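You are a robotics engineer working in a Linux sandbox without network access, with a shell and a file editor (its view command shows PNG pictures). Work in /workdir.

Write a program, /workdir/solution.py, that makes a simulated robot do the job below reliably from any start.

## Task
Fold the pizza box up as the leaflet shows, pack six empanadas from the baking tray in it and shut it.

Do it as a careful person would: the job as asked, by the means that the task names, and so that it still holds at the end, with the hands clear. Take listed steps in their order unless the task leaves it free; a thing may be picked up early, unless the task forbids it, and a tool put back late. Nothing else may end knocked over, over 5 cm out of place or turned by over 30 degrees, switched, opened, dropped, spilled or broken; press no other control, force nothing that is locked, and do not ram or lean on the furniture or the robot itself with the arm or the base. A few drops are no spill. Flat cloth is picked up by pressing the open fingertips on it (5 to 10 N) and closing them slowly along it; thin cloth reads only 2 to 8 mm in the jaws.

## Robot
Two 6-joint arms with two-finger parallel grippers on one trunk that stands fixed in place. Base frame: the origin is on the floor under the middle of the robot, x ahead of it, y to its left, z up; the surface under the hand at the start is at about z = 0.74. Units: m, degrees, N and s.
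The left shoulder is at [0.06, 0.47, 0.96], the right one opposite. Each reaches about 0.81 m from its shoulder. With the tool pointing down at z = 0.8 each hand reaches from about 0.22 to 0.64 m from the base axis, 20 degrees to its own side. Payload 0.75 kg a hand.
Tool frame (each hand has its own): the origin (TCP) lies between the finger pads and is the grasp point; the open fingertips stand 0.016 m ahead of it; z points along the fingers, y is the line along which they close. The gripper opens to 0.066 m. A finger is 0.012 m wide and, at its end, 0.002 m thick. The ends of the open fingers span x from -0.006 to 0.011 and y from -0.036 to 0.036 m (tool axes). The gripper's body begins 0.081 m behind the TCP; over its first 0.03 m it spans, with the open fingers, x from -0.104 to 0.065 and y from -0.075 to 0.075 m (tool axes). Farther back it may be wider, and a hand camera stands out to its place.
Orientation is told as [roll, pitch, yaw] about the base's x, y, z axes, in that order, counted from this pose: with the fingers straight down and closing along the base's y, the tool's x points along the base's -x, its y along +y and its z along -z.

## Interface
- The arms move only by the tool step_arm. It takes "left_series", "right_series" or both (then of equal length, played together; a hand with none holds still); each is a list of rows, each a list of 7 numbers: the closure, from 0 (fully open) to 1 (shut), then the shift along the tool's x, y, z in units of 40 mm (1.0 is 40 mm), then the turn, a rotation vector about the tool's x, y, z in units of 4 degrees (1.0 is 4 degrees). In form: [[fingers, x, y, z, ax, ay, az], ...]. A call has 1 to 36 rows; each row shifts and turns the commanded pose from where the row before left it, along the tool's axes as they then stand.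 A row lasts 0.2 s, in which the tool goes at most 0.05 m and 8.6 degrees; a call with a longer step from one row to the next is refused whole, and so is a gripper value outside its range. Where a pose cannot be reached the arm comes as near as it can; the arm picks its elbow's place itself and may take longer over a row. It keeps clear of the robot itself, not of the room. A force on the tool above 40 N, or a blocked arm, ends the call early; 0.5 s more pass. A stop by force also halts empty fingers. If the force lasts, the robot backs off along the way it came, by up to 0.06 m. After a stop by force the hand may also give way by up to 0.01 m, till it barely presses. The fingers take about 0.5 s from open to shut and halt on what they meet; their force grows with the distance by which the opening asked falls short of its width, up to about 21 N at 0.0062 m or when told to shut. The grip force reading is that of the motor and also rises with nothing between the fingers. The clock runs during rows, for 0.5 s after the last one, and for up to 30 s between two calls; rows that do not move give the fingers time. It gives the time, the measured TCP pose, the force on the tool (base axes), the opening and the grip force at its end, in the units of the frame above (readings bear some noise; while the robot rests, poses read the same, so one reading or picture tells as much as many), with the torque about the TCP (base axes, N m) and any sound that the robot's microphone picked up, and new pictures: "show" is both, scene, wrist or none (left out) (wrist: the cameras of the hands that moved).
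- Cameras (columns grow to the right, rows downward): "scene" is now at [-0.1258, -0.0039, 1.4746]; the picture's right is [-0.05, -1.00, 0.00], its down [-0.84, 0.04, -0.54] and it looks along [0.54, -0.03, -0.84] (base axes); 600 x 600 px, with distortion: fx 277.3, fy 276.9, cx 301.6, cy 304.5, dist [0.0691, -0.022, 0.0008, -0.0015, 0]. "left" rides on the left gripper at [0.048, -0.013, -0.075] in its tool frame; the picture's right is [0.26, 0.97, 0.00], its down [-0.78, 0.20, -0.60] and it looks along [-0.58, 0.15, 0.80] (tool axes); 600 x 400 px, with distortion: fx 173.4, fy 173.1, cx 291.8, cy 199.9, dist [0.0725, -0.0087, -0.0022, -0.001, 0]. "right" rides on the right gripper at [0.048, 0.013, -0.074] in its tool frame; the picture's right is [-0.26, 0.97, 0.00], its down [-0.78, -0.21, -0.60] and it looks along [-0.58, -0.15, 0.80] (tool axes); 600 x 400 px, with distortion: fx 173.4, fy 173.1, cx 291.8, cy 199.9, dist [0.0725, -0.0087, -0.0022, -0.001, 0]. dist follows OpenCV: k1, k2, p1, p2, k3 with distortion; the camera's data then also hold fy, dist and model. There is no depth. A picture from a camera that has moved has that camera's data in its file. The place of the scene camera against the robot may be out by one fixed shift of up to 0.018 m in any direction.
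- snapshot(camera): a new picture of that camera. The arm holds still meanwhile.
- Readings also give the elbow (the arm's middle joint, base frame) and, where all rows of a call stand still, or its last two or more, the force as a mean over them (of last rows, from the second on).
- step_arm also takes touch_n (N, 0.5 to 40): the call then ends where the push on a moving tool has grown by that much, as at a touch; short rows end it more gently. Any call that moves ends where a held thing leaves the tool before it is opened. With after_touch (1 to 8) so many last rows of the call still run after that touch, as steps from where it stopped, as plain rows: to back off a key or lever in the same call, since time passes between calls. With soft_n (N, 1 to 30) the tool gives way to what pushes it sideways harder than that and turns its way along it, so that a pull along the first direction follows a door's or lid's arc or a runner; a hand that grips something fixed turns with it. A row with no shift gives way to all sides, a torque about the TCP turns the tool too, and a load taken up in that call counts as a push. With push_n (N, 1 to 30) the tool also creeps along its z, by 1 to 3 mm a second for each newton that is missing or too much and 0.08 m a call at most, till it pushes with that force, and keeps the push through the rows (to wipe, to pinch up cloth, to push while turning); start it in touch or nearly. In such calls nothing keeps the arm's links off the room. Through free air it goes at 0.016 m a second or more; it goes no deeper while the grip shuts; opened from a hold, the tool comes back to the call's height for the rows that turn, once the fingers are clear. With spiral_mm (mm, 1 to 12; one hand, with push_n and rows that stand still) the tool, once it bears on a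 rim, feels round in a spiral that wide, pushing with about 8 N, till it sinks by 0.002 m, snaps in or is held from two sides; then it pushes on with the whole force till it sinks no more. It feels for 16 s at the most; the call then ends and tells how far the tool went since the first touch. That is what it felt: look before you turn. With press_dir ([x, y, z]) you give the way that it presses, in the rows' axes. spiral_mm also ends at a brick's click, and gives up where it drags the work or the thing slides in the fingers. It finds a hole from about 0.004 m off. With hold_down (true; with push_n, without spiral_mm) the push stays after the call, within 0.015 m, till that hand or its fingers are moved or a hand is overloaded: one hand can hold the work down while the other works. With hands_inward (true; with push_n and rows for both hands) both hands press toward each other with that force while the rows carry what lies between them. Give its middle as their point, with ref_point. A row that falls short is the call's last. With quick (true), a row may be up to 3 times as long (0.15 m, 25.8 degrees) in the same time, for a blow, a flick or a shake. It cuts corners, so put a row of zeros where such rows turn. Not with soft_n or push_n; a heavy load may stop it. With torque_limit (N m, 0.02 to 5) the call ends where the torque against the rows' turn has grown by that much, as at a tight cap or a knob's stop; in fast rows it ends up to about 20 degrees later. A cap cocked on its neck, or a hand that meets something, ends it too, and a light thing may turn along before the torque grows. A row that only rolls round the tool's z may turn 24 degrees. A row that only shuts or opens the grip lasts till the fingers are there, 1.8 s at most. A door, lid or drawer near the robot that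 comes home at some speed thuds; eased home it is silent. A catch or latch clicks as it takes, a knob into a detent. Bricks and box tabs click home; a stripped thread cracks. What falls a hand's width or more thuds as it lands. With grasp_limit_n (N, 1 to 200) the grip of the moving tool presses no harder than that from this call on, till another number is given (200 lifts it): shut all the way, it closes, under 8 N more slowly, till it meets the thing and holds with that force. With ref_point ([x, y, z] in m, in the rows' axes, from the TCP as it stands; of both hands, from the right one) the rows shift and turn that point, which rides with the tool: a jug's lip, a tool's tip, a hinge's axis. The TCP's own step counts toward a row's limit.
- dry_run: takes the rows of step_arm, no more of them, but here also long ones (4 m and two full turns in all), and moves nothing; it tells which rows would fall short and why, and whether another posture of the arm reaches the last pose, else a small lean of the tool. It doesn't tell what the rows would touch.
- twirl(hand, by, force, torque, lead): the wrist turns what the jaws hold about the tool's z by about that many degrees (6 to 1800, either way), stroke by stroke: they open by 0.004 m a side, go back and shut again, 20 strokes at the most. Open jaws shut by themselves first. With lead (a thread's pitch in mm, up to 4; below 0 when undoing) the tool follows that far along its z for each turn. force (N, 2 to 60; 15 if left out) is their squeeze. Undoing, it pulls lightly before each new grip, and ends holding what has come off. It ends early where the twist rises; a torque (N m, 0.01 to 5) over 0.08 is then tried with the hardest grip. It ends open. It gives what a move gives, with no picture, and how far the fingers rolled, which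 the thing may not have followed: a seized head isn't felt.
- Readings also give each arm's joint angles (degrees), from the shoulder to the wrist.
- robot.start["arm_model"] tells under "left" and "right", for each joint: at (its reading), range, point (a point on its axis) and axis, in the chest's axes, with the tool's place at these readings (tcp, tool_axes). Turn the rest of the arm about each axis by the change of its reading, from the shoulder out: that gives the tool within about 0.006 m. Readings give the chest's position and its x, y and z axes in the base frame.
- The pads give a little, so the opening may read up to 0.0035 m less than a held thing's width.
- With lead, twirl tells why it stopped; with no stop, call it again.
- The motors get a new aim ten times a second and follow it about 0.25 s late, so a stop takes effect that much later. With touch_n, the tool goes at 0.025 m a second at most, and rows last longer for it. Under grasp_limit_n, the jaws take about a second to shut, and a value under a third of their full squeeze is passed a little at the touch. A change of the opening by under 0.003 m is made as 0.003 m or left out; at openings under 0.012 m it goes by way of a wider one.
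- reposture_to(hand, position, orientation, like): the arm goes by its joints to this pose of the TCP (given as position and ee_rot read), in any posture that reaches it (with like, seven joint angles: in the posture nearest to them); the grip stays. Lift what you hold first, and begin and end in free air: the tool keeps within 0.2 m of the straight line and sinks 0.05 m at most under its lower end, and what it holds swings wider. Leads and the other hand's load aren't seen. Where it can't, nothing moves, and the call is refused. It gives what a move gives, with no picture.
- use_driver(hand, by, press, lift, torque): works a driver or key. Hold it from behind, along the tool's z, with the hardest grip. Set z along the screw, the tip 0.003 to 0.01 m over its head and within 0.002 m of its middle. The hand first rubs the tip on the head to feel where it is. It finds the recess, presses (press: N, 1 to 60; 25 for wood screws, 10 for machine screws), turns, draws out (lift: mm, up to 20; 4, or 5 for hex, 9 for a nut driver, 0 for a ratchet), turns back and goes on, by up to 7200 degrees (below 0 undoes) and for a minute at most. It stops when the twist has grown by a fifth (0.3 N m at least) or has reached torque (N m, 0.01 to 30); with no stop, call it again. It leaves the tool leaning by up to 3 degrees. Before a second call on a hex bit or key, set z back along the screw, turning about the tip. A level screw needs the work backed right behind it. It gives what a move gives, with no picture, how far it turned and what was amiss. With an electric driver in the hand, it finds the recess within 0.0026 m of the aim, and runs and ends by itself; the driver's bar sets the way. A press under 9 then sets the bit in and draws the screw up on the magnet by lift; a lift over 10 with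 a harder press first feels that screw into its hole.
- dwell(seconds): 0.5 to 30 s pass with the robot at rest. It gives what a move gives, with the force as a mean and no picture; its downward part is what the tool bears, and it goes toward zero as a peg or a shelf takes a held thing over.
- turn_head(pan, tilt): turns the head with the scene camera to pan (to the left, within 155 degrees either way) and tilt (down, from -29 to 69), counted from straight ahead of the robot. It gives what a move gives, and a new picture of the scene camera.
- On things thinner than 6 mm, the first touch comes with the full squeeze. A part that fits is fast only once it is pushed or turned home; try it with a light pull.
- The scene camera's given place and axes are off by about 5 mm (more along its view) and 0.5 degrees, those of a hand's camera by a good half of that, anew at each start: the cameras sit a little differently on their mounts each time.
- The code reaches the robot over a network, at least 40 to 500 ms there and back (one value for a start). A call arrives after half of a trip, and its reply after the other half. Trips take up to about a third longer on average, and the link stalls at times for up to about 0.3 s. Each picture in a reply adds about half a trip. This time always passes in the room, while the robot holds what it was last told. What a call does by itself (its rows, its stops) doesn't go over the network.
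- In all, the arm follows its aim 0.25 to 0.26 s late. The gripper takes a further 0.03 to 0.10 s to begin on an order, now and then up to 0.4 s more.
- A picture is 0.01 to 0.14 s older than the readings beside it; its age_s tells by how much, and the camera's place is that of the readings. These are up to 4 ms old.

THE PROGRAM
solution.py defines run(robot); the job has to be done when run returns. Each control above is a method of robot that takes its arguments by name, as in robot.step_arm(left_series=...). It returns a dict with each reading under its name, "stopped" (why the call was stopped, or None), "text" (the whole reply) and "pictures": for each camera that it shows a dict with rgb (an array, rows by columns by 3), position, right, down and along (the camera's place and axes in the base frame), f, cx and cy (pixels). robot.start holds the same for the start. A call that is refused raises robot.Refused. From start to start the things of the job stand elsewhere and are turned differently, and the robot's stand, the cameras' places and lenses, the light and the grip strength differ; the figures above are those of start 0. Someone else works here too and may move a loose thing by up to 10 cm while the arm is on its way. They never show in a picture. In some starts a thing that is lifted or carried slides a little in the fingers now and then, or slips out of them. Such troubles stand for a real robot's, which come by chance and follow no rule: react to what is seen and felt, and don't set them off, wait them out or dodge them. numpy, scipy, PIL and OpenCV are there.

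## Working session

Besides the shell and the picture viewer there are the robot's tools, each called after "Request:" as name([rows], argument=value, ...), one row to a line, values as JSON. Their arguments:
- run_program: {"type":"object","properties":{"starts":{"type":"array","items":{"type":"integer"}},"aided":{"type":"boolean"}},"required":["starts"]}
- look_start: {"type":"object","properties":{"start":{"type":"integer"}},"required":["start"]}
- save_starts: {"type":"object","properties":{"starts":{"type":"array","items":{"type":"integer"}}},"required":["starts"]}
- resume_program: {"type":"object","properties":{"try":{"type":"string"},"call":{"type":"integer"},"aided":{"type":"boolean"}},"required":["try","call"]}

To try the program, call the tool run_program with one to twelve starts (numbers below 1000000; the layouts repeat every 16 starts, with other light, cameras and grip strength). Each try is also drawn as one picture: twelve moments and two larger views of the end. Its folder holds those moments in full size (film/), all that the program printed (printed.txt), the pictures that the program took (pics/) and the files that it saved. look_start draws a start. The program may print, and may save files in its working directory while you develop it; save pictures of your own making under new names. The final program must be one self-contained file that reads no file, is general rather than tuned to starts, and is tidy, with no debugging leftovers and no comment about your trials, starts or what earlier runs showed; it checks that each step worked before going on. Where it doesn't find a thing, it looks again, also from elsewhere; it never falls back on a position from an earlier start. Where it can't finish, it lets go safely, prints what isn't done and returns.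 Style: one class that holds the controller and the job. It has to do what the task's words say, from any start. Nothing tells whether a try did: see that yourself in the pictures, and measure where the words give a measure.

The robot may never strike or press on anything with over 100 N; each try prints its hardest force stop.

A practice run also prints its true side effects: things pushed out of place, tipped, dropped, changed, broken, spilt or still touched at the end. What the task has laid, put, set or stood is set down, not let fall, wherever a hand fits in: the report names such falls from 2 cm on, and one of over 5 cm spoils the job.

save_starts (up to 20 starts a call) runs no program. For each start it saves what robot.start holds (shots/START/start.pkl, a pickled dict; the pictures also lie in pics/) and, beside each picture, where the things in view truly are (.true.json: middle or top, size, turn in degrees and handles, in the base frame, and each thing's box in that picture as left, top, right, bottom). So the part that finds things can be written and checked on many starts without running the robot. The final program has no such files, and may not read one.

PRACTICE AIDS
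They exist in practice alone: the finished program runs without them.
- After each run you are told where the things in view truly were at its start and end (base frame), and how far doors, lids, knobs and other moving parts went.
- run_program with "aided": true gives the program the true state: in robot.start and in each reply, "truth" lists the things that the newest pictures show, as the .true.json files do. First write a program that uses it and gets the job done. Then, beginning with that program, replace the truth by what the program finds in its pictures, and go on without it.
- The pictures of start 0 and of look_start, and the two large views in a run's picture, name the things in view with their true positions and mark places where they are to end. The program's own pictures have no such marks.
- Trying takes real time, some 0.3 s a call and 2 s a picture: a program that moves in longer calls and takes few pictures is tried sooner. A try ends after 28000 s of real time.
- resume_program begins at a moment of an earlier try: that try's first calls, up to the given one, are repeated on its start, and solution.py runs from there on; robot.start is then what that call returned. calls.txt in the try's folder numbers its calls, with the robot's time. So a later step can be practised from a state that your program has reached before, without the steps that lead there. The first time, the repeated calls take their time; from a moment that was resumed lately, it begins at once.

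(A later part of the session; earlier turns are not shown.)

Request:
run_program(starts=[112,114,115,116,117,118,119,120,121,122,124,127], aided=true)

```text
start 112: the program ran to its end; ended at 2083 s after 1495 calls; force stops 27, the hardest at 50 N; side effects: none; picture: runs/090_start112/film.png
truly, at the start (base frame, m): pizza box middle [0.43, -0.1, 0.741], turned -180.0 degrees; empanada middle [0.49, 0.329, 0.757], turned -161.0 degrees; pizza box inside top [0.43, -0.102, 0.743], turned -180.0 degrees; empanada middle [0.427, 0.233, 0.757], turned 10.0 degrees; empanada middle [0.407, 0.307, 0.757], turned 21.0 degrees; empanada middle [0.51, 0.255, 0.757], turned 18.0 degrees; empanada middle [0.593, 0.277, 0.757], turned -168.0 degrees; empanada middle [0.574, 0.351, 0.757], turned 8.0 degrees; pizza box right front ear middle [0.299, 0.037, 0.741], turned to -0.0 degrees (shut 90.0, open 0.0); pizza box front wall middle [0.43, 0.036, 0.741], turned to -0.0 degrees (shut 90.0, open 0.0); pizza box wall top middle [0.43, 0.064, 0.741], turned to 0.0 degrees (shut 90.0, open 0.0); pizza box right side middle [0.299, -0.1, 0.741], turned to 0.0 degrees (shut 90.0, open 0.0); pizza box inner wall middle [0.43, 0.091, 0.741], turned to 0.0 degrees (shut 90.0, open 0.0); baking tray middle [0.5, 0.292, 0.746], turned -75.0 degrees; pizza box left front ear middle [0.561, 0.037, 0.741], turned to -0.0 degrees (shut 90.0, open 0.0); pizza box left side middle [0.561, -0.1, 0.741], turned to 0.0 degrees (shut 90.0, open 0.0)
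truly, at the end (base frame, m): pizza box middle [0.418, 0.045, 0.741], turned 178.0 degrees; empanada middle [0.477, -0.007, 0.756], turned -90.0 degrees; pizza box inside top [0.418, 0.044, 0.743], turned 178.0 degrees; empanada middle [0.421, -0.004, 0.756], turned -92.0 degrees; empanada middle [0.362, -0.006, 0.756], turned 103.0 degrees; empanada middle [0.479, 0.082, 0.756], turned -92.0 degrees; empanada middle [0.421, 0.083, 0.756], turned -92.0 degrees; empanada middle [0.365, 0.088, 0.756], turned 90.0 degrees; baking tray middle [0.507, 0.325, 0.746], turned -85.0 degrees; pizza box wall top middle [0.421, 0.154, 0.79], turned to 93.7 degrees (shut 90.0, open 0.0)
truly, parts that move: pizza box right front ear turns from 90 (shut) to 0 (open) degrees: -0 at the start, -71.2 to 163.4 on the way, 89.6 at the end; pizza box front wall turns from 90 (shut) to 0 (open) degrees: -0 at the start, -0.2 to 91.2 on the way, 89.4 at the end; pizza box wall top turns from 90 (shut) to 0 (open) degrees: 0 at the start, 0 to 98.4 on the way, 93.7 at the end; pizza box right side turns from 90 (shut) to 0 (open) degrees: 0 at the start, 0 to 158.5 on the way, 89.8 at the end; pizza box inner wall turns from 90 (shut) to 0 (open) degrees: 0 at the start, -1.2 to 109.3 on the way, 85.5 at the end; pizza box left front ear turns from 90 (shut) to 0 (open) degrees: -0 at the start, -78.9 to 169.4 on the way, 89.6 at the end; pizza box left side turns from 90 (shut) to 0 (open) degrees: 0 at the start, 0 to 161 on the way, 89.8 at the end; pizza box right back ear turns from 90 (shut) to 0 (open) degrees: 0 at the start, -71.3 to 172 on the way, 89.4 at the end

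start 114: the program ran to its end; ended at 2036 s after 1361 calls; force stops 16, the hardest at 46 N; side effects: none; picture: runs/090_start114/film.png
truly, at the start (base frame, m): pizza box middle [0.43, -0.1, 0.741], turned -180.0 degrees; empanada middle [0.496, 0.244, 0.757], turned -11.0 degrees; pizza box inside top [0.43, -0.102, 0.743], turned -180.0 degrees; empanada middle [0.579, 0.223, 0.757], turned 163.0 degrees; empanada middle [0.412, 0.265, 0.757], turned -19.0 degrees; empanada middle [0.514, 0.318, 0.757], turned 170.0 degrees; empanada middle [0.598, 0.297, 0.757], turned -21.0 degrees; empanada middle [0.431, 0.339, 0.757], turned -8.0 degrees; pizza box right side middle [0.299, -0.1, 0.741], turned to 0.0 degrees (shut 90.0, open 0.0); pizza box right front ear middle [0.299, 0.037, 0.741], turned to -0.0 degrees (shut 90.0, open 0.0); pizza box front wall middle [0.43, 0.036, 0.741], turned to -0.0 degrees (shut 90.0, open 0.0); baking tray middle [0.505, 0.281, 0.746], turned -104.0 degrees; pizza box wall top middle [0.43, 0.064, 0.741], turned to 0.0 degrees (shut 90.0, open 0.0); pizza box inner wall middle [0.43, 0.091, 0.741], turned to 0.0 degrees (shut 90.0, open 0.0); pizza box right back ear middle [0.299, -0.236, 0.741], turned to 0.0 degrees (shut 90.0, open 0.0); pizza box back wall middle [0.43, -0.237, 0.741], turned to -0.0 degrees (shut 90.0, open 0.0)
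truly, at the end (base frame, m): pizza box middle [0.361, 0.096, 0.741], turned 176.0 degrees; empanada middle [0.42, 0.047, 0.756], turned -93.0 degrees; pizza box inside top [0.361, 0.095, 0.743], turned 176.0 degrees; empanada middle [0.363, 0.048, 0.756], turned -96.0 degrees; empanada middle [0.308, 0.055, 0.756], turned 84.0 degrees; empanada middle [0.423, 0.131, 0.756], turned -95.0 degrees; empanada middle [0.369, 0.129, 0.756], turned -103.0 degrees; empanada middle [0.312, 0.136, 0.756], turned 86.0 degrees; pizza box wall top middle [0.368, 0.205, 0.791], turned to 88.2 degrees (shut 90.0, open 0.0); baking tray middle [0.505, 0.283, 0.746], turned -104.0 degrees; pizza box front wall middle [0.368, 0.208, 0.766], turned to 89.4 degrees (shut 90.0, open 0.0); pizza box inner wall middle [0.368, 0.201, 0.767], turned to 90.9 degrees (shut 90.0, open 0.0)
truly, parts that move: pizza box right side turns from 90 (shut) to 0 (open) degrees: 0 at the start, 0 to 149.5 on the way, 90.7 at the end; pizza box right front ear turns from 90 (shut) to 0 (open) degrees: -0 at the start, -35.6 to 162.5 on the way, 89.6 at the end; pizza box front wall turns from 90 (shut) to 0 (open) degrees: -0 at the start, -0.2 to 91.2 on the way, 89.4 at the end; pizza box wall top turns from 90 (shut) to 0 (open) degrees: 0 at the start, -0.7 to 97.9 on the way, 88.2 at the end; pizza box inner wall turns from 90 (shut) to 0 (open) degrees: 0 at the start, 0 to 109.4 on the way, 90.9 at the end; pizza box right back ear turns from 90 (shut) to 0 (open) degrees: 0 at the start, -36.3 to 172 on the way, 89.9 at the end; pizza box back wall turns from 90 (shut) to 0 (open) degrees: -0 at the start, -0.4 to 91 on the way, 49 at the end; pizza box left side turns from 90 (shut) to 0 (open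) degrees: 0 at the start, 0 to 159.6 on the way, 89.4 at the end

start 115: the program ran to its end; ended at 1991 s after 1512 calls; force stops 22, the hardest at 48 N; side effects: none; picture: runs/090_start115/film.png
truly, at the start (base frame, m): pizza box middle [0.38, -0.05, 0.741], turned -180.0 degrees; empanada middle [0.501, 0.237, 0.757], turned -179.0 degrees; pizza box inside top [0.38, -0.052, 0.743], turned -180.0 degrees; empanada middle [0.416, 0.245, 0.757], turned -1.0 degrees; empanada middle [0.337, 0.328, 0.757], turned -8.0 degrees; empanada middle [0.33, 0.252, 0.757], turned 168.0 degrees; empanada middle [0.422, 0.32, 0.757], turned 178.0 degrees; empanada middle [0.508, 0.313, 0.757], turned 170.0 degrees; baking tray middle [0.419, 0.282, 0.746], turned 85.0 degrees; pizza box right side middle [0.249, -0.05, 0.741], turned to 0.0 degrees (shut 90.0, open 0.0); pizza box right front ear middle [0.249, 0.087, 0.741], turned to -0.0 degrees (shut 90.0, open 0.0); pizza box front wall middle [0.38, 0.086, 0.741], turned to -0.0 degrees (shut 90.0, open 0.0); pizza box wall top middle [0.38, 0.114, 0.741], turned to 0.0 degrees (shut 90.0, open 0.0); pizza box inner wall middle [0.38, 0.141, 0.741], turned to 0.0 degrees (shut 90.0, open 0.0); pizza box right back ear middle [0.249, -0.186, 0.741], turned to 0.0 degrees (shut 90.0, open 0.0); pizza box back wall middle [0.38, -0.187, 0.741], turned to -0.0 degrees (shut 90.0, open 0.0)
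truly, at the end (base frame, m): pizza box middle [0.382, 0.109, 0.741], turned 177.0 degrees; empanada middle [0.438, 0.061, 0.756], turned -92.0 degrees; pizza box inside top [0.382, 0.108, 0.743], turned 177.0 degrees; empanada middle [0.386, 0.065, 0.756], turned 82.0 degrees; empanada middle [0.329, 0.067, 0.756], turned 80.0 degrees; empanada middle [0.443, 0.143, 0.756], turned -91.0 degrees; empanada middle [0.385, 0.147, 0.756], turned 87.0 degrees; empanada middle [0.33, 0.152, 0.756], turned 86.0 degrees; baking tray middle [0.414, 0.306, 0.746], turned 87.0 degrees; pizza box wall top middle [0.387, 0.218, 0.791], turned to 88.4 degrees (shut 90.0, open 0.0); pizza box front wall middle [0.387, 0.221, 0.766], turned to 89.4 degrees (shut 90.0, open 0.0); pizza box inner wall middle [0.387, 0.214, 0.767], turned to 90.7 degrees (shut 90.0, open 0.0)
truly, parts that move: pizza box right side turns from 90 (shut) to 0 (open) degrees: 0 at the start, 0 to 150.8 on the way, 89.1 at the end; pizza box right front ear turns from 90 (shut) to 0 (open) degrees: -0 at the start, -39.3 to 166.4 on the way, 89.6 at the end; pizza box front wall turns from 90 (shut) to 0 (open) degrees: -0 at the start, -0.2 to 90.8 on the way, 89.4 at the end; pizza box wall top turns from 90 (shut) to 0 (open) degrees: 0 at the start, -0.1 to 97.8 on the way, 88.4 at the end; pizza box inner wall turns from 90 (shut) to 0 (open) degrees: 0 at the start, -0.1 to 110.1 on the way, 90.7 at the end; pizza box right back ear turns from 90 (shut) to 0 (open) degrees: 0 at the start, -39.8 to 169.3 on the way, 89.3 at the end; pizza box back wall turns from 90 (shut) to 0 (open) degrees: -0 at the start, -0.6 to 90.9 on the way, 49.1 at the end; pizza box lid flap turns from 90 (shut) to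 0 (open) degrees: 0 at the start, 0 to 114.3 on the way, 60.6 at the end

start 116: the program ran to its end; ended at 2002 s after 1591 calls; force stops 31, the hardest at 50 N; side effects: none; picture: runs/090_start116/film.png
truly, at the start (base frame, m): pizza box middle [0.43, -0.1, 0.741], turned -180.0 degrees; empanada middle [0.49, 0.261, 0.757], turned -78.0 degrees; pizza box inside top [0.43, -0.102, 0.743], turned -180.0 degrees; empanada middle [0.391, 0.318, 0.757], turned -68.0 degrees; empanada middle [0.434, 0.424, 0.757], turned -65.0 degrees; empanada middle [0.418, 0.236, 0.757], turned 106.0 degrees; empanada middle [0.462, 0.342, 0.757], turned 113.0 degrees; empanada middle [0.363, 0.399, 0.757], turned -76.0 degrees; baking tray middle [0.426, 0.33, 0.746], turned -161.0 degrees; pizza box right front ear middle [0.299, 0.037, 0.741], turned to -0.0 degrees (shut 90.0, open 0.0); pizza box right side middle [0.299, -0.1, 0.741], turned to 0.0 degrees (shut 90.0, open 0.0); pizza box front wall middle [0.43, 0.036, 0.741], turned to -0.0 degrees (shut 90.0, open 0.0); pizza box wall top middle [0.43, 0.064, 0.741], turned to 0.0 degrees (shut 90.0, open 0.0); pizza box inner wall middle [0.43, 0.091, 0.741], turned to 0.0 degrees (shut 90.0, open 0.0); pizza box right back ear middle [0.299, -0.236, 0.741], turned to 0.0 degrees (shut 90.0, open 0.0); pizza box left front ear middle [0.561, 0.037, 0.741], turned to -0.0 degrees (shut 90.0, open 0.0)
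truly, at the end (base frame, m): pizza box middle [0.395, 0.074, 0.741], turned 178.0 degrees; empanada middle [0.451, 0.02, 0.756], turned -91.0 degrees; pizza box inside top [0.395, 0.073, 0.743], turned 178.0 degrees; empanada middle [0.393, 0.023, 0.756], turned -92.0 degrees; empanada middle [0.338, 0.027, 0.756], turned -92.0 degrees; empanada middle [0.449, 0.108, 0.756], turned 86.0 degrees; empanada middle [0.396, 0.109, 0.756], turned 87.0 degrees; empanada middle [0.344, 0.109, 0.756], turned -93.0 degrees; baking tray middle [0.431, 0.374, 0.746], turned -166.0 degrees; pizza box wall top middle [0.4, 0.183, 0.791], turned to 89.3 degrees (shut 90.0, open 0.0); pizza box front wall middle [0.4, 0.186, 0.766], turned to 89.4 degrees (shut 90.0, open 0.0); pizza box inner wall middle [0.4, 0.179, 0.767], turned to 89.9 degrees (shut 90.0, open 0.0)
truly, parts that move: pizza box right front ear turns from 90 (shut) to 0 (open) degrees: -0 at the start, -74.6 to 170.4 on the way, 89.6 at the end; pizza box right side turns from 90 (shut) to 0 (open) degrees: 0 at the start, 0 to 159.9 on the way, 89.9 at the end; pizza box front wall turns from 90 (shut) to 0 (open) degrees: -0 at the start, -0.2 to 91.2 on the way, 89.4 at the end; pizza box wall top turns from 90 (shut) to 0 (open) degrees: 0 at the start, -0.1 to 97.5 on the way, 89.3 at the end; pizza box inner wall turns from 90 (shut) to 0 (open) degrees: 0 at the start, -0.1 to 100.7 on the way, 89.9 at the end; pizza box right back ear turns from 90 (shut) to 0 (open) degrees: 0 at the start, -74.5 to 172 on the way, 89.4 at the end; pizza box left front ear turns from 90 (shut) to 0 (open) degrees: -0 at the start, -40.9 to 165.3 on the way, 89.6 at the end; pizza box lid flap turns from 90 (shut)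 to 0 (open) degrees: 0 at the start, 0 to 113.2 on the way, 59.1 at the end

start 117: the program ran to its end; ended at 1789 s after 1280 calls; force stops 11, the hardest at 42 N; side effects: none; picture: runs/090_start117/film.png
truly, at the start (base frame, m): pizza box middle [0.43, -0.1, 0.741], turned -180.0 degrees; empanada middle [0.523, 0.365, 0.757], turned -126.0 degrees; pizza box inside top [0.43, -0.102, 0.743], turned -180.0 degrees; empanada middle [0.408, 0.237, 0.757], turned -139.0 degrees; empanada middle [0.466, 0.416, 0.757], turned -137.0 degrees; empanada middle [0.351, 0.287, 0.757], turned 45.0 degrees; empanada middle [0.465, 0.301, 0.757], turned 52.0 degrees; empanada middle [0.409, 0.351, 0.757], turned -129.0 degrees; pizza box right front ear middle [0.299, 0.037, 0.741], turned to -0.0 degrees (shut 90.0, open 0.0); pizza box right side middle [0.299, -0.1, 0.741], turned to 0.0 degrees (shut 90.0, open 0.0); baking tray middle [0.437, 0.326, 0.746], turned 138.0 degrees; pizza box front wall middle [0.43, 0.036, 0.741], turned to -0.0 degrees (shut 90.0, open 0.0); pizza box wall top middle [0.43, 0.064, 0.741], turned to 0.0 degrees (shut 90.0, open 0.0); pizza box inner wall middle [0.43, 0.091, 0.741], turned to 0.0 degrees (shut 90.0, open 0.0); pizza box right back ear middle [0.299, -0.236, 0.741], turned to 0.0 degrees (shut 90.0, open 0.0); pizza box left front ear middle [0.561, 0.037, 0.741], turned to -0.0 degrees (shut 90.0, open 0.0)
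truly, at the end (base frame, m): pizza box middle [0.35, 0.183, 0.751], turned 172.0 degrees; empanada middle [0.396, 0.096, 0.759], turned -101.0 degrees; pizza box inside top [0.35, 0.181, 0.752], turned 172.0 degrees; empanada middle [0.341, 0.105, 0.759], turned 81.0 degrees; empanada middle [0.297, 0.113, 0.759], turned 55.0 degrees; empanada middle [0.409, 0.153, 0.764], turned 79.0 degrees; empanada middle [0.347, 0.163, 0.764], turned -99.0 degrees; empanada middle [0.274, 0.147, 0.762], turned 170.0 degrees; pizza box wall top middle [0.365, 0.285, 0.81], turned to 81.5 degrees (shut 90.0, open 0.0); pizza box front wall middle [0.366, 0.291, 0.785], turned to 89.5 degrees (shut 90.0, open 0.0); pizza box inner wall middle [0.365, 0.284, 0.786], turned to 97.6 degrees (shut 90.0, open 0.0); baking tray middle [0.446, 0.358, 0.746], turned 137.0 degrees; pizza box right side middle [0.245, 0.195, 0.776], turned to 90.1 degrees (shut 90.0, open 0.0); pizza box left side middle [0.456, 0.165, 0.776], turned to 89.7 degrees (shut 90.0, open 0.0)
truly, parts that move: pizza box right front ear turns from 90 (shut) to 0 (open) degrees: -0 at the start, -76.3 to 169.9 on the way, 89.6 at the end; pizza box right side turns from 90 (shut) to 0 (open) degrees: 0 at the start, 0 to 160.3 on the way, 90.1 at the end; pizza box front wall turns from 90 (shut) to 0 (open) degrees: -0 at the start, -0.2 to 91.2 on the way, 89.5 at the end; pizza box wall top turns from 90 (shut) to 0 (open) degrees: 0 at the start, 0 to 97.8 on the way, 81.5 at the end; pizza box inner wall turns from 90 (shut) to 0 (open) degrees: 0 at the start, 0 to 109.3 on the way, 97.6 at the end; pizza box right back ear turns from 90 (shut) to 0 (open) degrees: 0 at the start, -76.2 to 172 on the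 way, 87.8 at the end; pizza box left front ear turns from 90 (shut) to 0 (open) degrees: -0 at the start, -48.1 to 164.5 on the way, 89.6 at the end; pizza box lid flap turns from 90 (shut) to 0 (open) degrees: 0 at the start, 0 to 111.1 on the way, 60.3 at the end

start 118: the program ran to its end; ended at 1077 s after 691 calls; force stops 1, the hardest at 40 N; side effects: none; picture: runs/090_start118/film.png
truly, at the start (base frame, m): pizza box middle [0.43, -0.1, 0.741], turned -180.0 degrees; empanada middle [0.372, 0.327, 0.757], turned -13.0 degrees; pizza box inside top [0.43, -0.102, 0.743], turned -180.0 degrees; empanada middle [0.453, 0.299, 0.757], turned 165.0 degrees; empanada middle [0.51, 0.199, 0.757], turned 158.0 degrees; empanada middle [0.535, 0.271, 0.757], turned -26.0 degrees; empanada middle [0.347, 0.255, 0.757], turned -24.0 degrees; empanada middle [0.429, 0.227, 0.757], turned -16.0 degrees; baking tray middle [0.441, 0.263, 0.746], turned -109.0 degrees; pizza box right side middle [0.299, -0.1, 0.741], turned to 0.0 degrees (shut 90.0, open 0.0); pizza box right front ear middle [0.299, 0.037, 0.741], turned to -0.0 degrees (shut 90.0, open 0.0); pizza box front wall middle [0.43, 0.036, 0.741], turned to -0.0 degrees (shut 90.0, open 0.0); pizza box wall top middle [0.43, 0.064, 0.741], turned to 0.0 degrees (shut 90.0, open 0.0); pizza box inner wall middle [0.43, 0.091, 0.741], turned to 0.0 degrees (shut 90.0, open 0.0); pizza box right back ear middle [0.299, -0.236, 0.741], turned to 0.0 degrees (shut 90.0, open 0.0); pizza box back wall middle [0.43, -0.237, 0.741], turned to -0.0 degrees (shut 90.0, open 0.0)
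truly, at the end (base frame, m): pizza box middle [0.322, -0.072, 0.742], turned 172.0 degrees; empanada middle [0.372, 0.327, 0.757], turned -13.0 degrees; pizza box inside top [0.322, -0.074, 0.743], turned 172.0 degrees; empanada middle [0.453, 0.299, 0.757], turned 165.0 degrees; empanada middle [0.51, 0.199, 0.757], turned 158.0 degrees; empanada middle [0.535, 0.271, 0.757], turned -26.0 degrees; empanada middle [0.347, 0.255, 0.757], turned -24.0 degrees; empanada middle [0.429, 0.227, 0.757], turned -16.0 degrees; box leaflet middle [0.753, -0.041, 0.873], turned -98.0 degrees; pizza box left back ear middle [0.386, -0.188, 0.765], turned to 95.5 degrees (shut 90.0, open 0.0); pizza box left side middle [0.427, -0.087, 0.766], turned to 91.2 degrees (shut 90.0, open 0.0); baking tray middle [0.441, 0.263, 0.746], turned -109.0 degrees; pizza box left lid wing middle [0.405, -0.357, 0.742], turned to 0.5 degrees (shut 90.0, open 0.0); pizza box back wall middle [0.303, -0.207, 0.742], turned to -0.0 degrees (shut 90.0, open 0.0); pizza box wall top middle [0.337, 0.035, 0.79], turned to 91.0 degrees (shut 90.0, open 0.0); pizza box lid middle [0.285, -0.337, 0.741], turned to 0.0 degrees (shut 90.0, open 0.0)
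truly, parts that move: pizza box right side turns from 90 (shut) to 0 (open) degrees: 0 at the start, 0 to 160.5 on the way, 89.3 at the end; pizza box right front ear turns from 90 (shut) to 0 (open) degrees: -0 at the start, -76.8 to 162.5 on the way, 89.6 at the end; pizza box front wall turns from 90 (shut) to 0 (open) degrees: -0 at the start, -0.2 to 91.3 on the way, 89.4 at the end; pizza box wall top turns from 90 (shut) to 0 (open) degrees: 0 at the start, -0.1 to 98.2 on the way, 91 at the end; pizza box inner wall turns from 90 (shut) to 0 (open) degrees: 0 at the start, -0.1 to 98.9 on the way, 88.2 at the end; pizza box right back ear turns from 90 (shut) to 0 (open) degrees: 0 at the start, -76.7 to 4.4 on the way, 4.3 at the end; pizza box back wall turns from 90 (shut) to 0 (open) degrees: -0 at the start, -0.3 to 1.8 on the way, -0 at the end; pizza box lid flap turns from 90 (shut) to 0 (open) degrees: 0 at the start, 0 to 0 on the way, 0 at the end

start 119: the program ran to its end; ended at 1658 s after 1205 calls; force stops 6, the hardest at 59 N; side effects: empanada1 on the floor; empanada2 on the floor; empanada3 on the floor; empanada4 on the floor; empanada5 on the floor; empanada6 on the floor; picture: runs/090_start119/film.png
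truly, at the start (base frame, m): pizza box middle [0.38, -0.15, 0.741], turned -180.0 degrees; empanada middle [0.4, 0.216, 0.757], turned -8.0 degrees; pizza box inside top [0.38, -0.152, 0.743], turned -180.0 degrees; empanada middle [0.485, 0.199, 0.757], turned 174.0 degrees; empanada middle [0.5, 0.273, 0.757], turned 163.0 degrees; empanada middle [0.316, 0.233, 0.757], turned 161.0 degrees; empanada middle [0.331, 0.307, 0.757], turned -15.0 degrees; empanada middle [0.416, 0.29, 0.757], turned 171.0 degrees; pizza box front wall middle [0.38, -0.014, 0.741], turned to -0.0 degrees (shut 90.0, open 0.0); pizza box wall top middle [0.38, 0.014, 0.741], turned to 0.0 degrees (shut 90.0, open 0.0); pizza box right front ear middle [0.249, -0.013, 0.741], turned to -0.0 degrees (shut 90.0, open 0.0); pizza box inner wall middle [0.38, 0.041, 0.741], turned to 0.0 degrees (shut 90.0, open 0.0); pizza box right side middle [0.249, -0.15, 0.741], turned to 0.0 degrees (shut 90.0, open 0.0); baking tray middle [0.408, 0.253, 0.746], turned 78.0 degrees; pizza box left front ear middle [0.511, -0.013, 0.741], turned to -0.0 degrees (shut 90.0, open 0.0); pizza box left side middle [0.511, -0.15, 0.741], turned to 0.0 degrees (shut 90.0, open 0.0)
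truly, at the end (base frame, m): pizza box middle [0.342, 0.562, 0.096], turned 171.0 degrees; pizza box inside top [0.343, 0.564, 0.095], turned 171.0 degrees; empanada middle [0.508, 0.604, 0.018], turned -20.0 degrees; baking tray middle [0.432, 0.347, 0.746], turned 71.0 degrees
truly, parts that move: pizza box front wall turns from 90 (shut) to 0 (open) degrees: -0 at the start, -0.2 to 91 on the way, 90.4 at the end; pizza box wall top turns from 90 (shut) to 0 (open) degrees: 0 at the start, 0 to 97.8 on the way, 79.3 at the end; pizza box right front ear turns from 90 (shut) to 0 (open) degrees: -0 at the start, -62.6 to 167.3 on the way, 89.6 at the end; pizza box inner wall turns from 90 (shut) to 0 (open) degrees: 0 at the start, 0 to 109.8 on the way, 97.5 at the end; pizza box right side turns from 90 (shut) to 0 (open) degrees: 0 at the start, 0 to 155.8 on the way, 89.5 at the end; pizza box left front ear turns from 90 (shut) to 0 (open) degrees: -0 at the start, -74.2 to 161.1 on the way, 89.6 at the end; pizza box left side turns from 90 (shut) to 0 (open) degrees: 0 at the start, 0 to 159.7 on the way, 90.3 at the end; pizza box back wall turns from 90 (shut) to 0 (open) degrees: -0 at the start, -1 to 91 on the way, 20.5 at the end

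start 120: the program ran to its end; ended at 1927 s after 1315 calls; force stops 22, the hardest at 48 N; side effects: none; picture: runs/090_start120/film.png
truly, at the start (base frame, m): pizza box middle [0.43, -0.1, 0.741], turned -180.0 degrees; empanada middle [0.516, 0.297, 0.757], turned 172.0 degrees; pizza box inside top [0.43, -0.102, 0.743], turned -180.0 degrees; empanada middle [0.5, 0.223, 0.757], turned -9.0 degrees; empanada middle [0.432, 0.315, 0.757], turned -6.0 degrees; empanada middle [0.6, 0.279, 0.757], turned -19.0 degrees; empanada middle [0.416, 0.241, 0.757], turned -17.0 degrees; empanada middle [0.584, 0.205, 0.757], turned 165.0 degrees; pizza box right side middle [0.299, -0.1, 0.741], turned to 0.0 degrees (shut 90.0, open 0.0); pizza box right front ear middle [0.299, 0.037, 0.741], turned to -0.0 degrees (shut 90.0, open 0.0); pizza box right back ear middle [0.299, -0.236, 0.741], turned to 0.0 degrees (shut 90.0, open 0.0); pizza box front wall middle [0.43, 0.036, 0.741], turned to -0.0 degrees (shut 90.0, open 0.0); pizza box wall top middle [0.43, 0.064, 0.741], turned to 0.0 degrees (shut 90.0, open 0.0); pizza box inner wall middle [0.43, 0.091, 0.741], turned to 0.0 degrees (shut 90.0, open 0.0); pizza box back wall middle [0.43, -0.237, 0.741], turned to -0.0 degrees (shut 90.0, open 0.0); pizza box left side middle [0.561, -0.1, 0.741], turned to 0.0 degrees (shut 90.0, open 0.0)
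truly, at the end (base frame, m): pizza box middle [0.398, 0.025, 0.741], turned 176.0 degrees; empanada middle [0.452, -0.033, 0.756], turned -94.0 degrees; pizza box inside top [0.398, 0.023, 0.743], turned 176.0 degrees; empanada middle [0.395, -0.029, 0.756], turned -94.0 degrees; empanada middle [0.342, -0.024, 0.756], turned 83.0 degrees; empanada middle [0.455, 0.052, 0.756], turned -94.0 degrees; empanada middle [0.401, 0.061, 0.756], turned -93.0 degrees; empanada middle [0.344, 0.066, 0.756], turned 83.0 degrees; baking tray middle [0.508, 0.261, 0.746], turned -102.0 degrees; pizza box lid middle [0.388, -0.107, 0.884], turned to 47.4 degrees (shut 90.0, open 0.0)
truly, parts that move: pizza box right side turns from 90 (shut) to 0 (open) degrees: 0 at the start, 0 to 160.3 on the way, 90.1 at the end; pizza box right front ear turns from 90 (shut) to 0 (open) degrees: -0 at the start, -76 to 165 on the way, 89.6 at the end; pizza box right back ear turns from 90 (shut) to 0 (open) degrees: 0 at the start, -75.9 to 171.3 on the way, 89.5 at the end; pizza box front wall turns from 90 (shut) to 0 (open) degrees: -0 at the start, -0.2 to 91 on the way, 89.4 at the end; pizza box wall top turns from 90 (shut) to 0 (open) degrees: 0 at the start, -0.1 to 98.3 on the way, 89.5 at the end; pizza box inner wall turns from 90 (shut) to 0 (open) degrees: 0 at the start, -1.3 to 108.8 on the way, 89.6 at the end; pizza box back wall turns from 90 (shut) to 0 (open) degrees: -0 at the start, -0.6 to 90.9 on the way, 48.9 at the end; pizza box left side turns from 90 (shut) to 0 (open) degrees: 0 at the start, 0 to 157.8 on the way, 89.4 at the end

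start 121: the program ran to its end; ended at 1870 s after 1374 calls; force stops 26, the hardest at 51 N; side effects: empanada tray was pushed out of place; picture: runs/090_start121/film.png
truly, at the start (base frame, m): pizza box middle [0.43, -0.1, 0.741], turned -180.0 degrees; empanada middle [0.462, 0.309, 0.757], turned 105.0 degrees; pizza box inside top [0.43, -0.102, 0.743], turned -180.0 degrees; empanada middle [0.444, 0.393, 0.757], turned -81.0 degrees; empanada middle [0.388, 0.293, 0.757], turned -74.0 degrees; empanada middle [0.406, 0.209, 0.757], turned 108.0 degrees; empanada middle [0.48, 0.225, 0.757], turned 97.0 degrees; empanada middle [0.37, 0.377, 0.757], turned 95.0 degrees; pizza box right front ear middle [0.299, 0.037, 0.741], turned to -0.0 degrees (shut 90.0, open 0.0); pizza box front wall middle [0.43, 0.036, 0.741], turned to -0.0 degrees (shut 90.0, open 0.0); pizza box right side middle [0.299, -0.1, 0.741], turned to 0.0 degrees (shut 90.0, open 0.0); pizza box wall top middle [0.43, 0.064, 0.741], turned to 0.0 degrees (shut 90.0, open 0.0); pizza box inner wall middle [0.43, 0.091, 0.741], turned to 0.0 degrees (shut 90.0, open 0.0); baking tray middle [0.425, 0.301, 0.746], turned 12.0 degrees; pizza box left front ear middle [0.561, 0.037, 0.741], turned to -0.0 degrees (shut 90.0, open 0.0); pizza box right back ear middle [0.299, -0.236, 0.741], turned to 0.0 degrees (shut 90.0, open 0.0)
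truly, at the end (base frame, m): pizza box middle [0.408, 0.089, 0.741], turned 173.0 degrees; empanada middle [0.461, 0.034, 0.756], turned 85.0 degrees; pizza box inside top [0.408, 0.087, 0.743], turned 173.0 degrees; empanada middle [0.405, 0.04, 0.756], turned -97.0 degrees; empanada middle [0.355, 0.043, 0.756], turned -97.0 degrees; empanada middle [0.471, 0.12, 0.756], turned 80.0 degrees; empanada middle [0.414, 0.121, 0.756], turned 83.0 degrees; empanada middle [0.359, 0.128, 0.756], turned 84.0 degrees; baking tray middle [0.434, 0.365, 0.746], turned 3.0 degrees; pizza box wall top middle [0.421, 0.196, 0.791], turned to 88.8 degrees (shut 90.0, open 0.0); pizza box front wall middle [0.422, 0.2, 0.766], turned to 89.4 degrees (shut 90.0, open 0.0); pizza box inner wall middle [0.421, 0.193, 0.767], turned to 90.4 degrees (shut 90.0, open 0.0)
truly, parts that move: pizza box right front ear turns from 90 (shut) to 0 (open) degrees: -0 at the start, -73.3 to 168.4 on the way, 89.6 at the end; pizza box front wall turns from 90 (shut) to 0 (open) degrees: -0 at the start, -0.2 to 91 on the way, 89.4 at the end; pizza box right side turns from 90 (shut) to 0 (open) degrees: 0 at the start, 0 to 159 on the way, 89.7 at the end; pizza box wall top turns from 90 (shut) to 0 (open) degrees: 0 at the start, 0 to 98.3 on the way, 88.8 at the end; pizza box inner wall turns from 90 (shut) to 0 (open) degrees: 0 at the start, -1.3 to 109.1 on the way, 90.4 at the end; pizza box left front ear turns from 90 (shut) to 0 (open) degrees: -0 at the start, -28.8 to 164.9 on the way, 89.6 at the end; pizza box right back ear turns from 90 (shut) to 0 (open) degrees: 0 at the start, -73.2 to 171 on the way, 89.4 at the end; pizza box left side turns from 90 (shut) to 0 (open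) degrees: 0 at the start, 0 to 148.5 on the way, 89.1 at the end

start 122: the program ran to its end; ended at 1830 s after 1424 calls; force stops 26, the hardest at 49 N; side effects: empanada tray was pushed out of place; picture: runs/090_start122/film.png
truly, at the start (base frame, m): pizza box middle [0.38, -0.15, 0.741], turned -180.0 degrees; empanada middle [0.288, 0.28, 0.757], turned -1.0 degrees; pizza box inside top [0.38, -0.152, 0.743], turned -180.0 degrees; empanada middle [0.374, 0.282, 0.757], turned -175.0 degrees; empanada middle [0.376, 0.206, 0.757], turned 6.0 degrees; empanada middle [0.46, 0.284, 0.757], turned 177.0 degrees; empanada middle [0.462, 0.208, 0.757], turned -172.0 degrees; empanada middle [0.29, 0.204, 0.757], turned 175.0 degrees; pizza box right front ear middle [0.249, -0.013, 0.741], turned to -0.0 degrees (shut 90.0, open 0.0); pizza box front wall middle [0.38, -0.014, 0.741], turned to -0.0 degrees (shut 90.0, open 0.0); pizza box wall top middle [0.38, 0.014, 0.741], turned to 0.0 degrees (shut 90.0, open 0.0); pizza box inner wall middle [0.38, 0.041, 0.741], turned to 0.0 degrees (shut 90.0, open 0.0); baking tray middle [0.375, 0.244, 0.746], turned 92.0 degrees; pizza box right side middle [0.249, -0.15, 0.741], turned to 0.0 degrees (shut 90.0, open 0.0); pizza box left front ear middle [0.511, -0.013, 0.741], turned to -0.0 degrees (shut 90.0, open 0.0); pizza box left side middle [0.511, -0.15, 0.741], turned to 0.0 degrees (shut 90.0, open 0.0)
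truly, at the end (base frame, m): pizza box middle [0.412, 0.082, 0.741], turned 178.0 degrees; empanada middle [0.474, 0.031, 0.756], turned 92.0 degrees; pizza box inside top [0.412, 0.08, 0.743], turned 178.0 degrees; empanada middle [0.413, 0.035, 0.756], turned 91.0 degrees; empanada middle [0.36, 0.032, 0.756], turned 93.0 degrees; empanada middle [0.473, 0.12, 0.756], turned 87.0 degrees; empanada middle [0.413, 0.12, 0.756], turned -96.0 degrees; empanada middle [0.36, 0.121, 0.756], turned -92.0 degrees; baking tray middle [0.373, 0.313, 0.746], turned 87.0 degrees; pizza box wall top middle [0.415, 0.19, 0.79], turned to 90.9 degrees (shut 90.0, open 0.0); pizza box front wall middle [0.415, 0.193, 0.766], turned to 89.4 degrees (shut 90.0, open 0.0); pizza box inner wall middle [0.415, 0.186, 0.766], turned to 88.3 degrees (shut 90.0, open 0.0)
truly, parts that move: pizza box right front ear turns from 90 (shut) to 0 (open) degrees: -0 at the start, -37.7 to 168.8 on the way, 89.6 at the end; pizza box front wall turns from 90 (shut) to 0 (open) degrees: -0 at the start, -0.2 to 91 on the way, 89.4 at the end; pizza box wall top turns from 90 (shut) to 0 (open) degrees: 0 at the start, 0 to 97.9 on the way, 90.9 at the end; pizza box inner wall turns from 90 (shut) to 0 (open) degrees: 0 at the start, 0 to 99.8 on the way, 88.3 at the end; pizza box right side turns from 90 (shut) to 0 (open) degrees: 0 at the start, 0 to 150.8 on the way, 89.4 at the end; pizza box left front ear turns from 90 (shut) to 0 (open) degrees: -0 at the start, -32.5 to 166 on the way, 89.6 at the end; pizza box left side turns from 90 (shut) to 0 (open) degrees: 0 at the start, 0 to 149.7 on the way, 89.4 at the end; pizza box lid flap turns from 90 (shut) to 0 (open) degrees: 0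 at the start, 0 to 111.7 on the way, 60.1 at the end

start 124: the program ran to its end; ended at 2073 s after 1604 calls; force stops 16, the hardest at 48 N; side effects: none; picture: runs/090_start124/film.png
truly, at the start (base frame, m): pizza box middle [0.43, -0.1, 0.741], turned -180.0 degrees; empanada middle [0.446, 0.317, 0.757], turned -175.0 degrees; pizza box inside top [0.43, -0.102, 0.743], turned -180.0 degrees; empanada middle [0.448, 0.241, 0.757], turned 6.0 degrees; empanada middle [0.534, 0.244, 0.757], turned -172.0 degrees; empanada middle [0.363, 0.238, 0.757], turned 175.0 degrees; empanada middle [0.36, 0.314, 0.757], turned -1.0 degrees; empanada middle [0.532, 0.32, 0.757], turned 177.0 degrees; baking tray middle [0.447, 0.279, 0.746], turned 92.0 degrees; pizza box right front ear middle [0.299, 0.037, 0.741], turned to -0.0 degrees (shut 90.0, open 0.0); pizza box right side middle [0.299, -0.1, 0.741], turned to 0.0 degrees (shut 90.0, open 0.0); pizza box front wall middle [0.43, 0.036, 0.741], turned to -0.0 degrees (shut 90.0, open 0.0); pizza box wall top middle [0.43, 0.064, 0.741], turned to 0.0 degrees (shut 90.0, open 0.0); pizza box inner wall middle [0.43, 0.091, 0.741], turned to 0.0 degrees (shut 90.0, open 0.0); pizza box right back ear middle [0.299, -0.236, 0.741], turned to 0.0 degrees (shut 90.0, open 0.0); pizza box back wall middle [0.43, -0.237, 0.741], turned to -0.0 degrees (shut 90.0, open 0.0)
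truly, at the end (base frame, m): pizza box middle [0.391, 0.021, 0.741], turned 176.0 degrees; empanada middle [0.444, -0.032, 0.756], turned -94.0 degrees; pizza box inside top [0.391, 0.019, 0.743], turned 176.0 degrees; empanada middle [0.387, -0.027, 0.756], turned 85.0 degrees; empanada middle [0.336, -0.019, 0.756], turned 82.0 degrees; empanada middle [0.448, 0.046, 0.756], turned -94.0 degrees; empanada middle [0.394, 0.057, 0.756], turned 87.0 degrees; empanada middle [0.341, 0.061, 0.756], turned 87.0 degrees; baking tray middle [0.447, 0.279, 0.746], turned 92.0 degrees; pizza box lid middle [0.381, -0.113, 0.884], turned to 46.7 degrees (shut 90.0, open 0.0)
truly, parts that move: pizza box right front ear turns from 90 (shut) to 0 (open) degrees: -0 at the start, -66.9 to 167 on the way, 89.6 at the end; pizza box right side turns from 90 (shut) to 0 (open) degrees: 0 at the start, 0 to 157.3 on the way, 89.6 at the end; pizza box front wall turns from 90 (shut) to 0 (open) degrees: -0 at the start, -0.2 to 91.1 on the way, 89.4 at the end; pizza box wall top turns from 90 (shut) to 0 (open) degrees: 0 at the start, 0 to 97.2 on the way, 90.5 at the end; pizza box inner wall turns from 90 (shut) to 0 (open) degrees: 0 at the start, -0.1 to 109.2 on the way, 88.7 at the end; pizza box right back ear turns from 90 (shut) to 0 (open) degrees: 0 at the start, -66.8 to 170.4 on the way, 89.3 at the end; pizza box back wall turns from 90 (shut) to 0 (open) degrees: -0 at the start, -0.9 to 90.6 on the way, 48.3 at the end; pizza box lid flap turns from 90 (shut) to 0 (open) degrees: 0 at the start, 0 to 110 on the way, 60.4 at the end

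start 127: the program ran to its end; ended at 2172 s after 1356 calls; force stops 21, the hardest at 48 N; side effects: pizza box lid is still touched; picture: runs/090_start127/film.png
truly, at the start (base frame, m): pizza box middle [0.43, -0.1, 0.741], turned -180.0 degrees; empanada middle [0.556, 0.338, 0.757], turned 10.0 degrees; pizza box inside top [0.43, -0.102, 0.743], turned -180.0 degrees; empanada middle [0.474, 0.312, 0.757], turned -159.0 degrees; empanada middle [0.414, 0.214, 0.757], turned 12.0 degrees; empanada middle [0.578, 0.266, 0.757], turned -166.0 degrees; empanada middle [0.496, 0.24, 0.757], turned 20.0 degrees; empanada middle [0.392, 0.286, 0.757], turned 23.0 degrees; baking tray middle [0.485, 0.276, 0.746], turned -73.0 degrees; pizza box right front ear middle [0.299, 0.037, 0.741], turned to -0.0 degrees (shut 90.0, open 0.0); pizza box right side middle [0.299, -0.1, 0.741], turned to 0.0 degrees (shut 90.0, open 0.0); pizza box front wall middle [0.43, 0.036, 0.741], turned to -0.0 degrees (shut 90.0, open 0.0); pizza box wall top middle [0.43, 0.064, 0.741], turned to 0.0 degrees (shut 90.0, open 0.0); pizza box inner wall middle [0.43, 0.091, 0.741], turned to 0.0 degrees (shut 90.0, open 0.0); pizza box right back ear middle [0.299, -0.236, 0.741], turned to 0.0 degrees (shut 90.0, open 0.0); pizza box back wall middle [0.43, -0.237, 0.741], turned to -0.0 degrees (shut 90.0, open 0.0)
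truly, at the end (base frame, m): pizza box middle [0.377, 0.094, 0.741], turned 177.0 degrees; empanada middle [0.431, 0.041, 0.756], turned -92.0 degrees; pizza box inside top [0.377, 0.092, 0.743], turned 177.0 degrees; empanada middle [0.378, 0.049, 0.756], turned -93.0 degrees; empanada middle [0.32, 0.052, 0.756], turned 81.0 degrees; empanada middle [0.439, 0.127, 0.756], turned -93.0 degrees; empanada middle [0.379, 0.133, 0.756], turned -92.0 degrees; empanada middle [0.327, 0.136, 0.756], turned 86.0 degrees; pizza box lid middle [0.376, 0.071, 0.844], turned to 63.2 degrees (shut 90.0, open 0.0); pizza box lid flap middle [0.382, 0.181, 0.89], turned to 52.9 degrees (shut 90.0, open 0.0); pizza box left lid wing middle [0.477, 0.078, 0.829], turned to 92.9 degrees (shut 90.0, open 0.0); pizza box right lid wing middle [0.275, 0.09, 0.829], turned to 91.0 degrees (shut 90.0, open 0.0); pizza box back wall middle [0.37, -0.019, 0.766], turned to 86.5 degrees (shut 90.0, open 0.0); pizza box wall top middle [0.384, 0.202, 0.791], turned to 89.3 degrees (shut 90.0, open 0.0); pizza box left back ear middle [0.45, -0.019, 0.766], turned to 89.4 degrees (shut 90.0, open 0.0); pizza box right back ear middle [0.291, -0.01, 0.766], turned to 89.3 degrees (shut 90.0, open 0.0)
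truly, parts that move: pizza box right front ear turns from 90 (shut) to 0 (open) degrees: -0 at the start, -38.2 to 157.9 on the way, 89.6 at the end; pizza box right side turns from 90 (shut) to 0 (open) degrees: 0 at the start, 0 to 151.4 on the way, 89.2 at the end; pizza box front wall turns from 90 (shut) to 0 (open) degrees: -0 at the start, -0.2 to 91.3 on the way, 89.4 at the end; pizza box wall top turns from 90 (shut) to 0 (open) degrees: 0 at the start, 0 to 98 on the way, 89.3 at the end; pizza box inner wall turns from 90 (shut) to 0 (open) degrees: 0 at the start, -0.1 to 109.7 on the way, 89.8 at the end; pizza box right back ear turns from 90 (shut) to 0 (open) degrees: 0 at the start, -38.7 to 171.2 on the way, 89.3 at the end; pizza box back wall turns from 90 (shut) to 0 (open) degrees: -0 at the start, -0.7 to 90.9 on the way, 86.5 at the end; pizza box lid flap turns from 90 (shut) to 0 (open) degrees: 0 at the start, 0 to 103.1 on the way, 52.9 at the end
```

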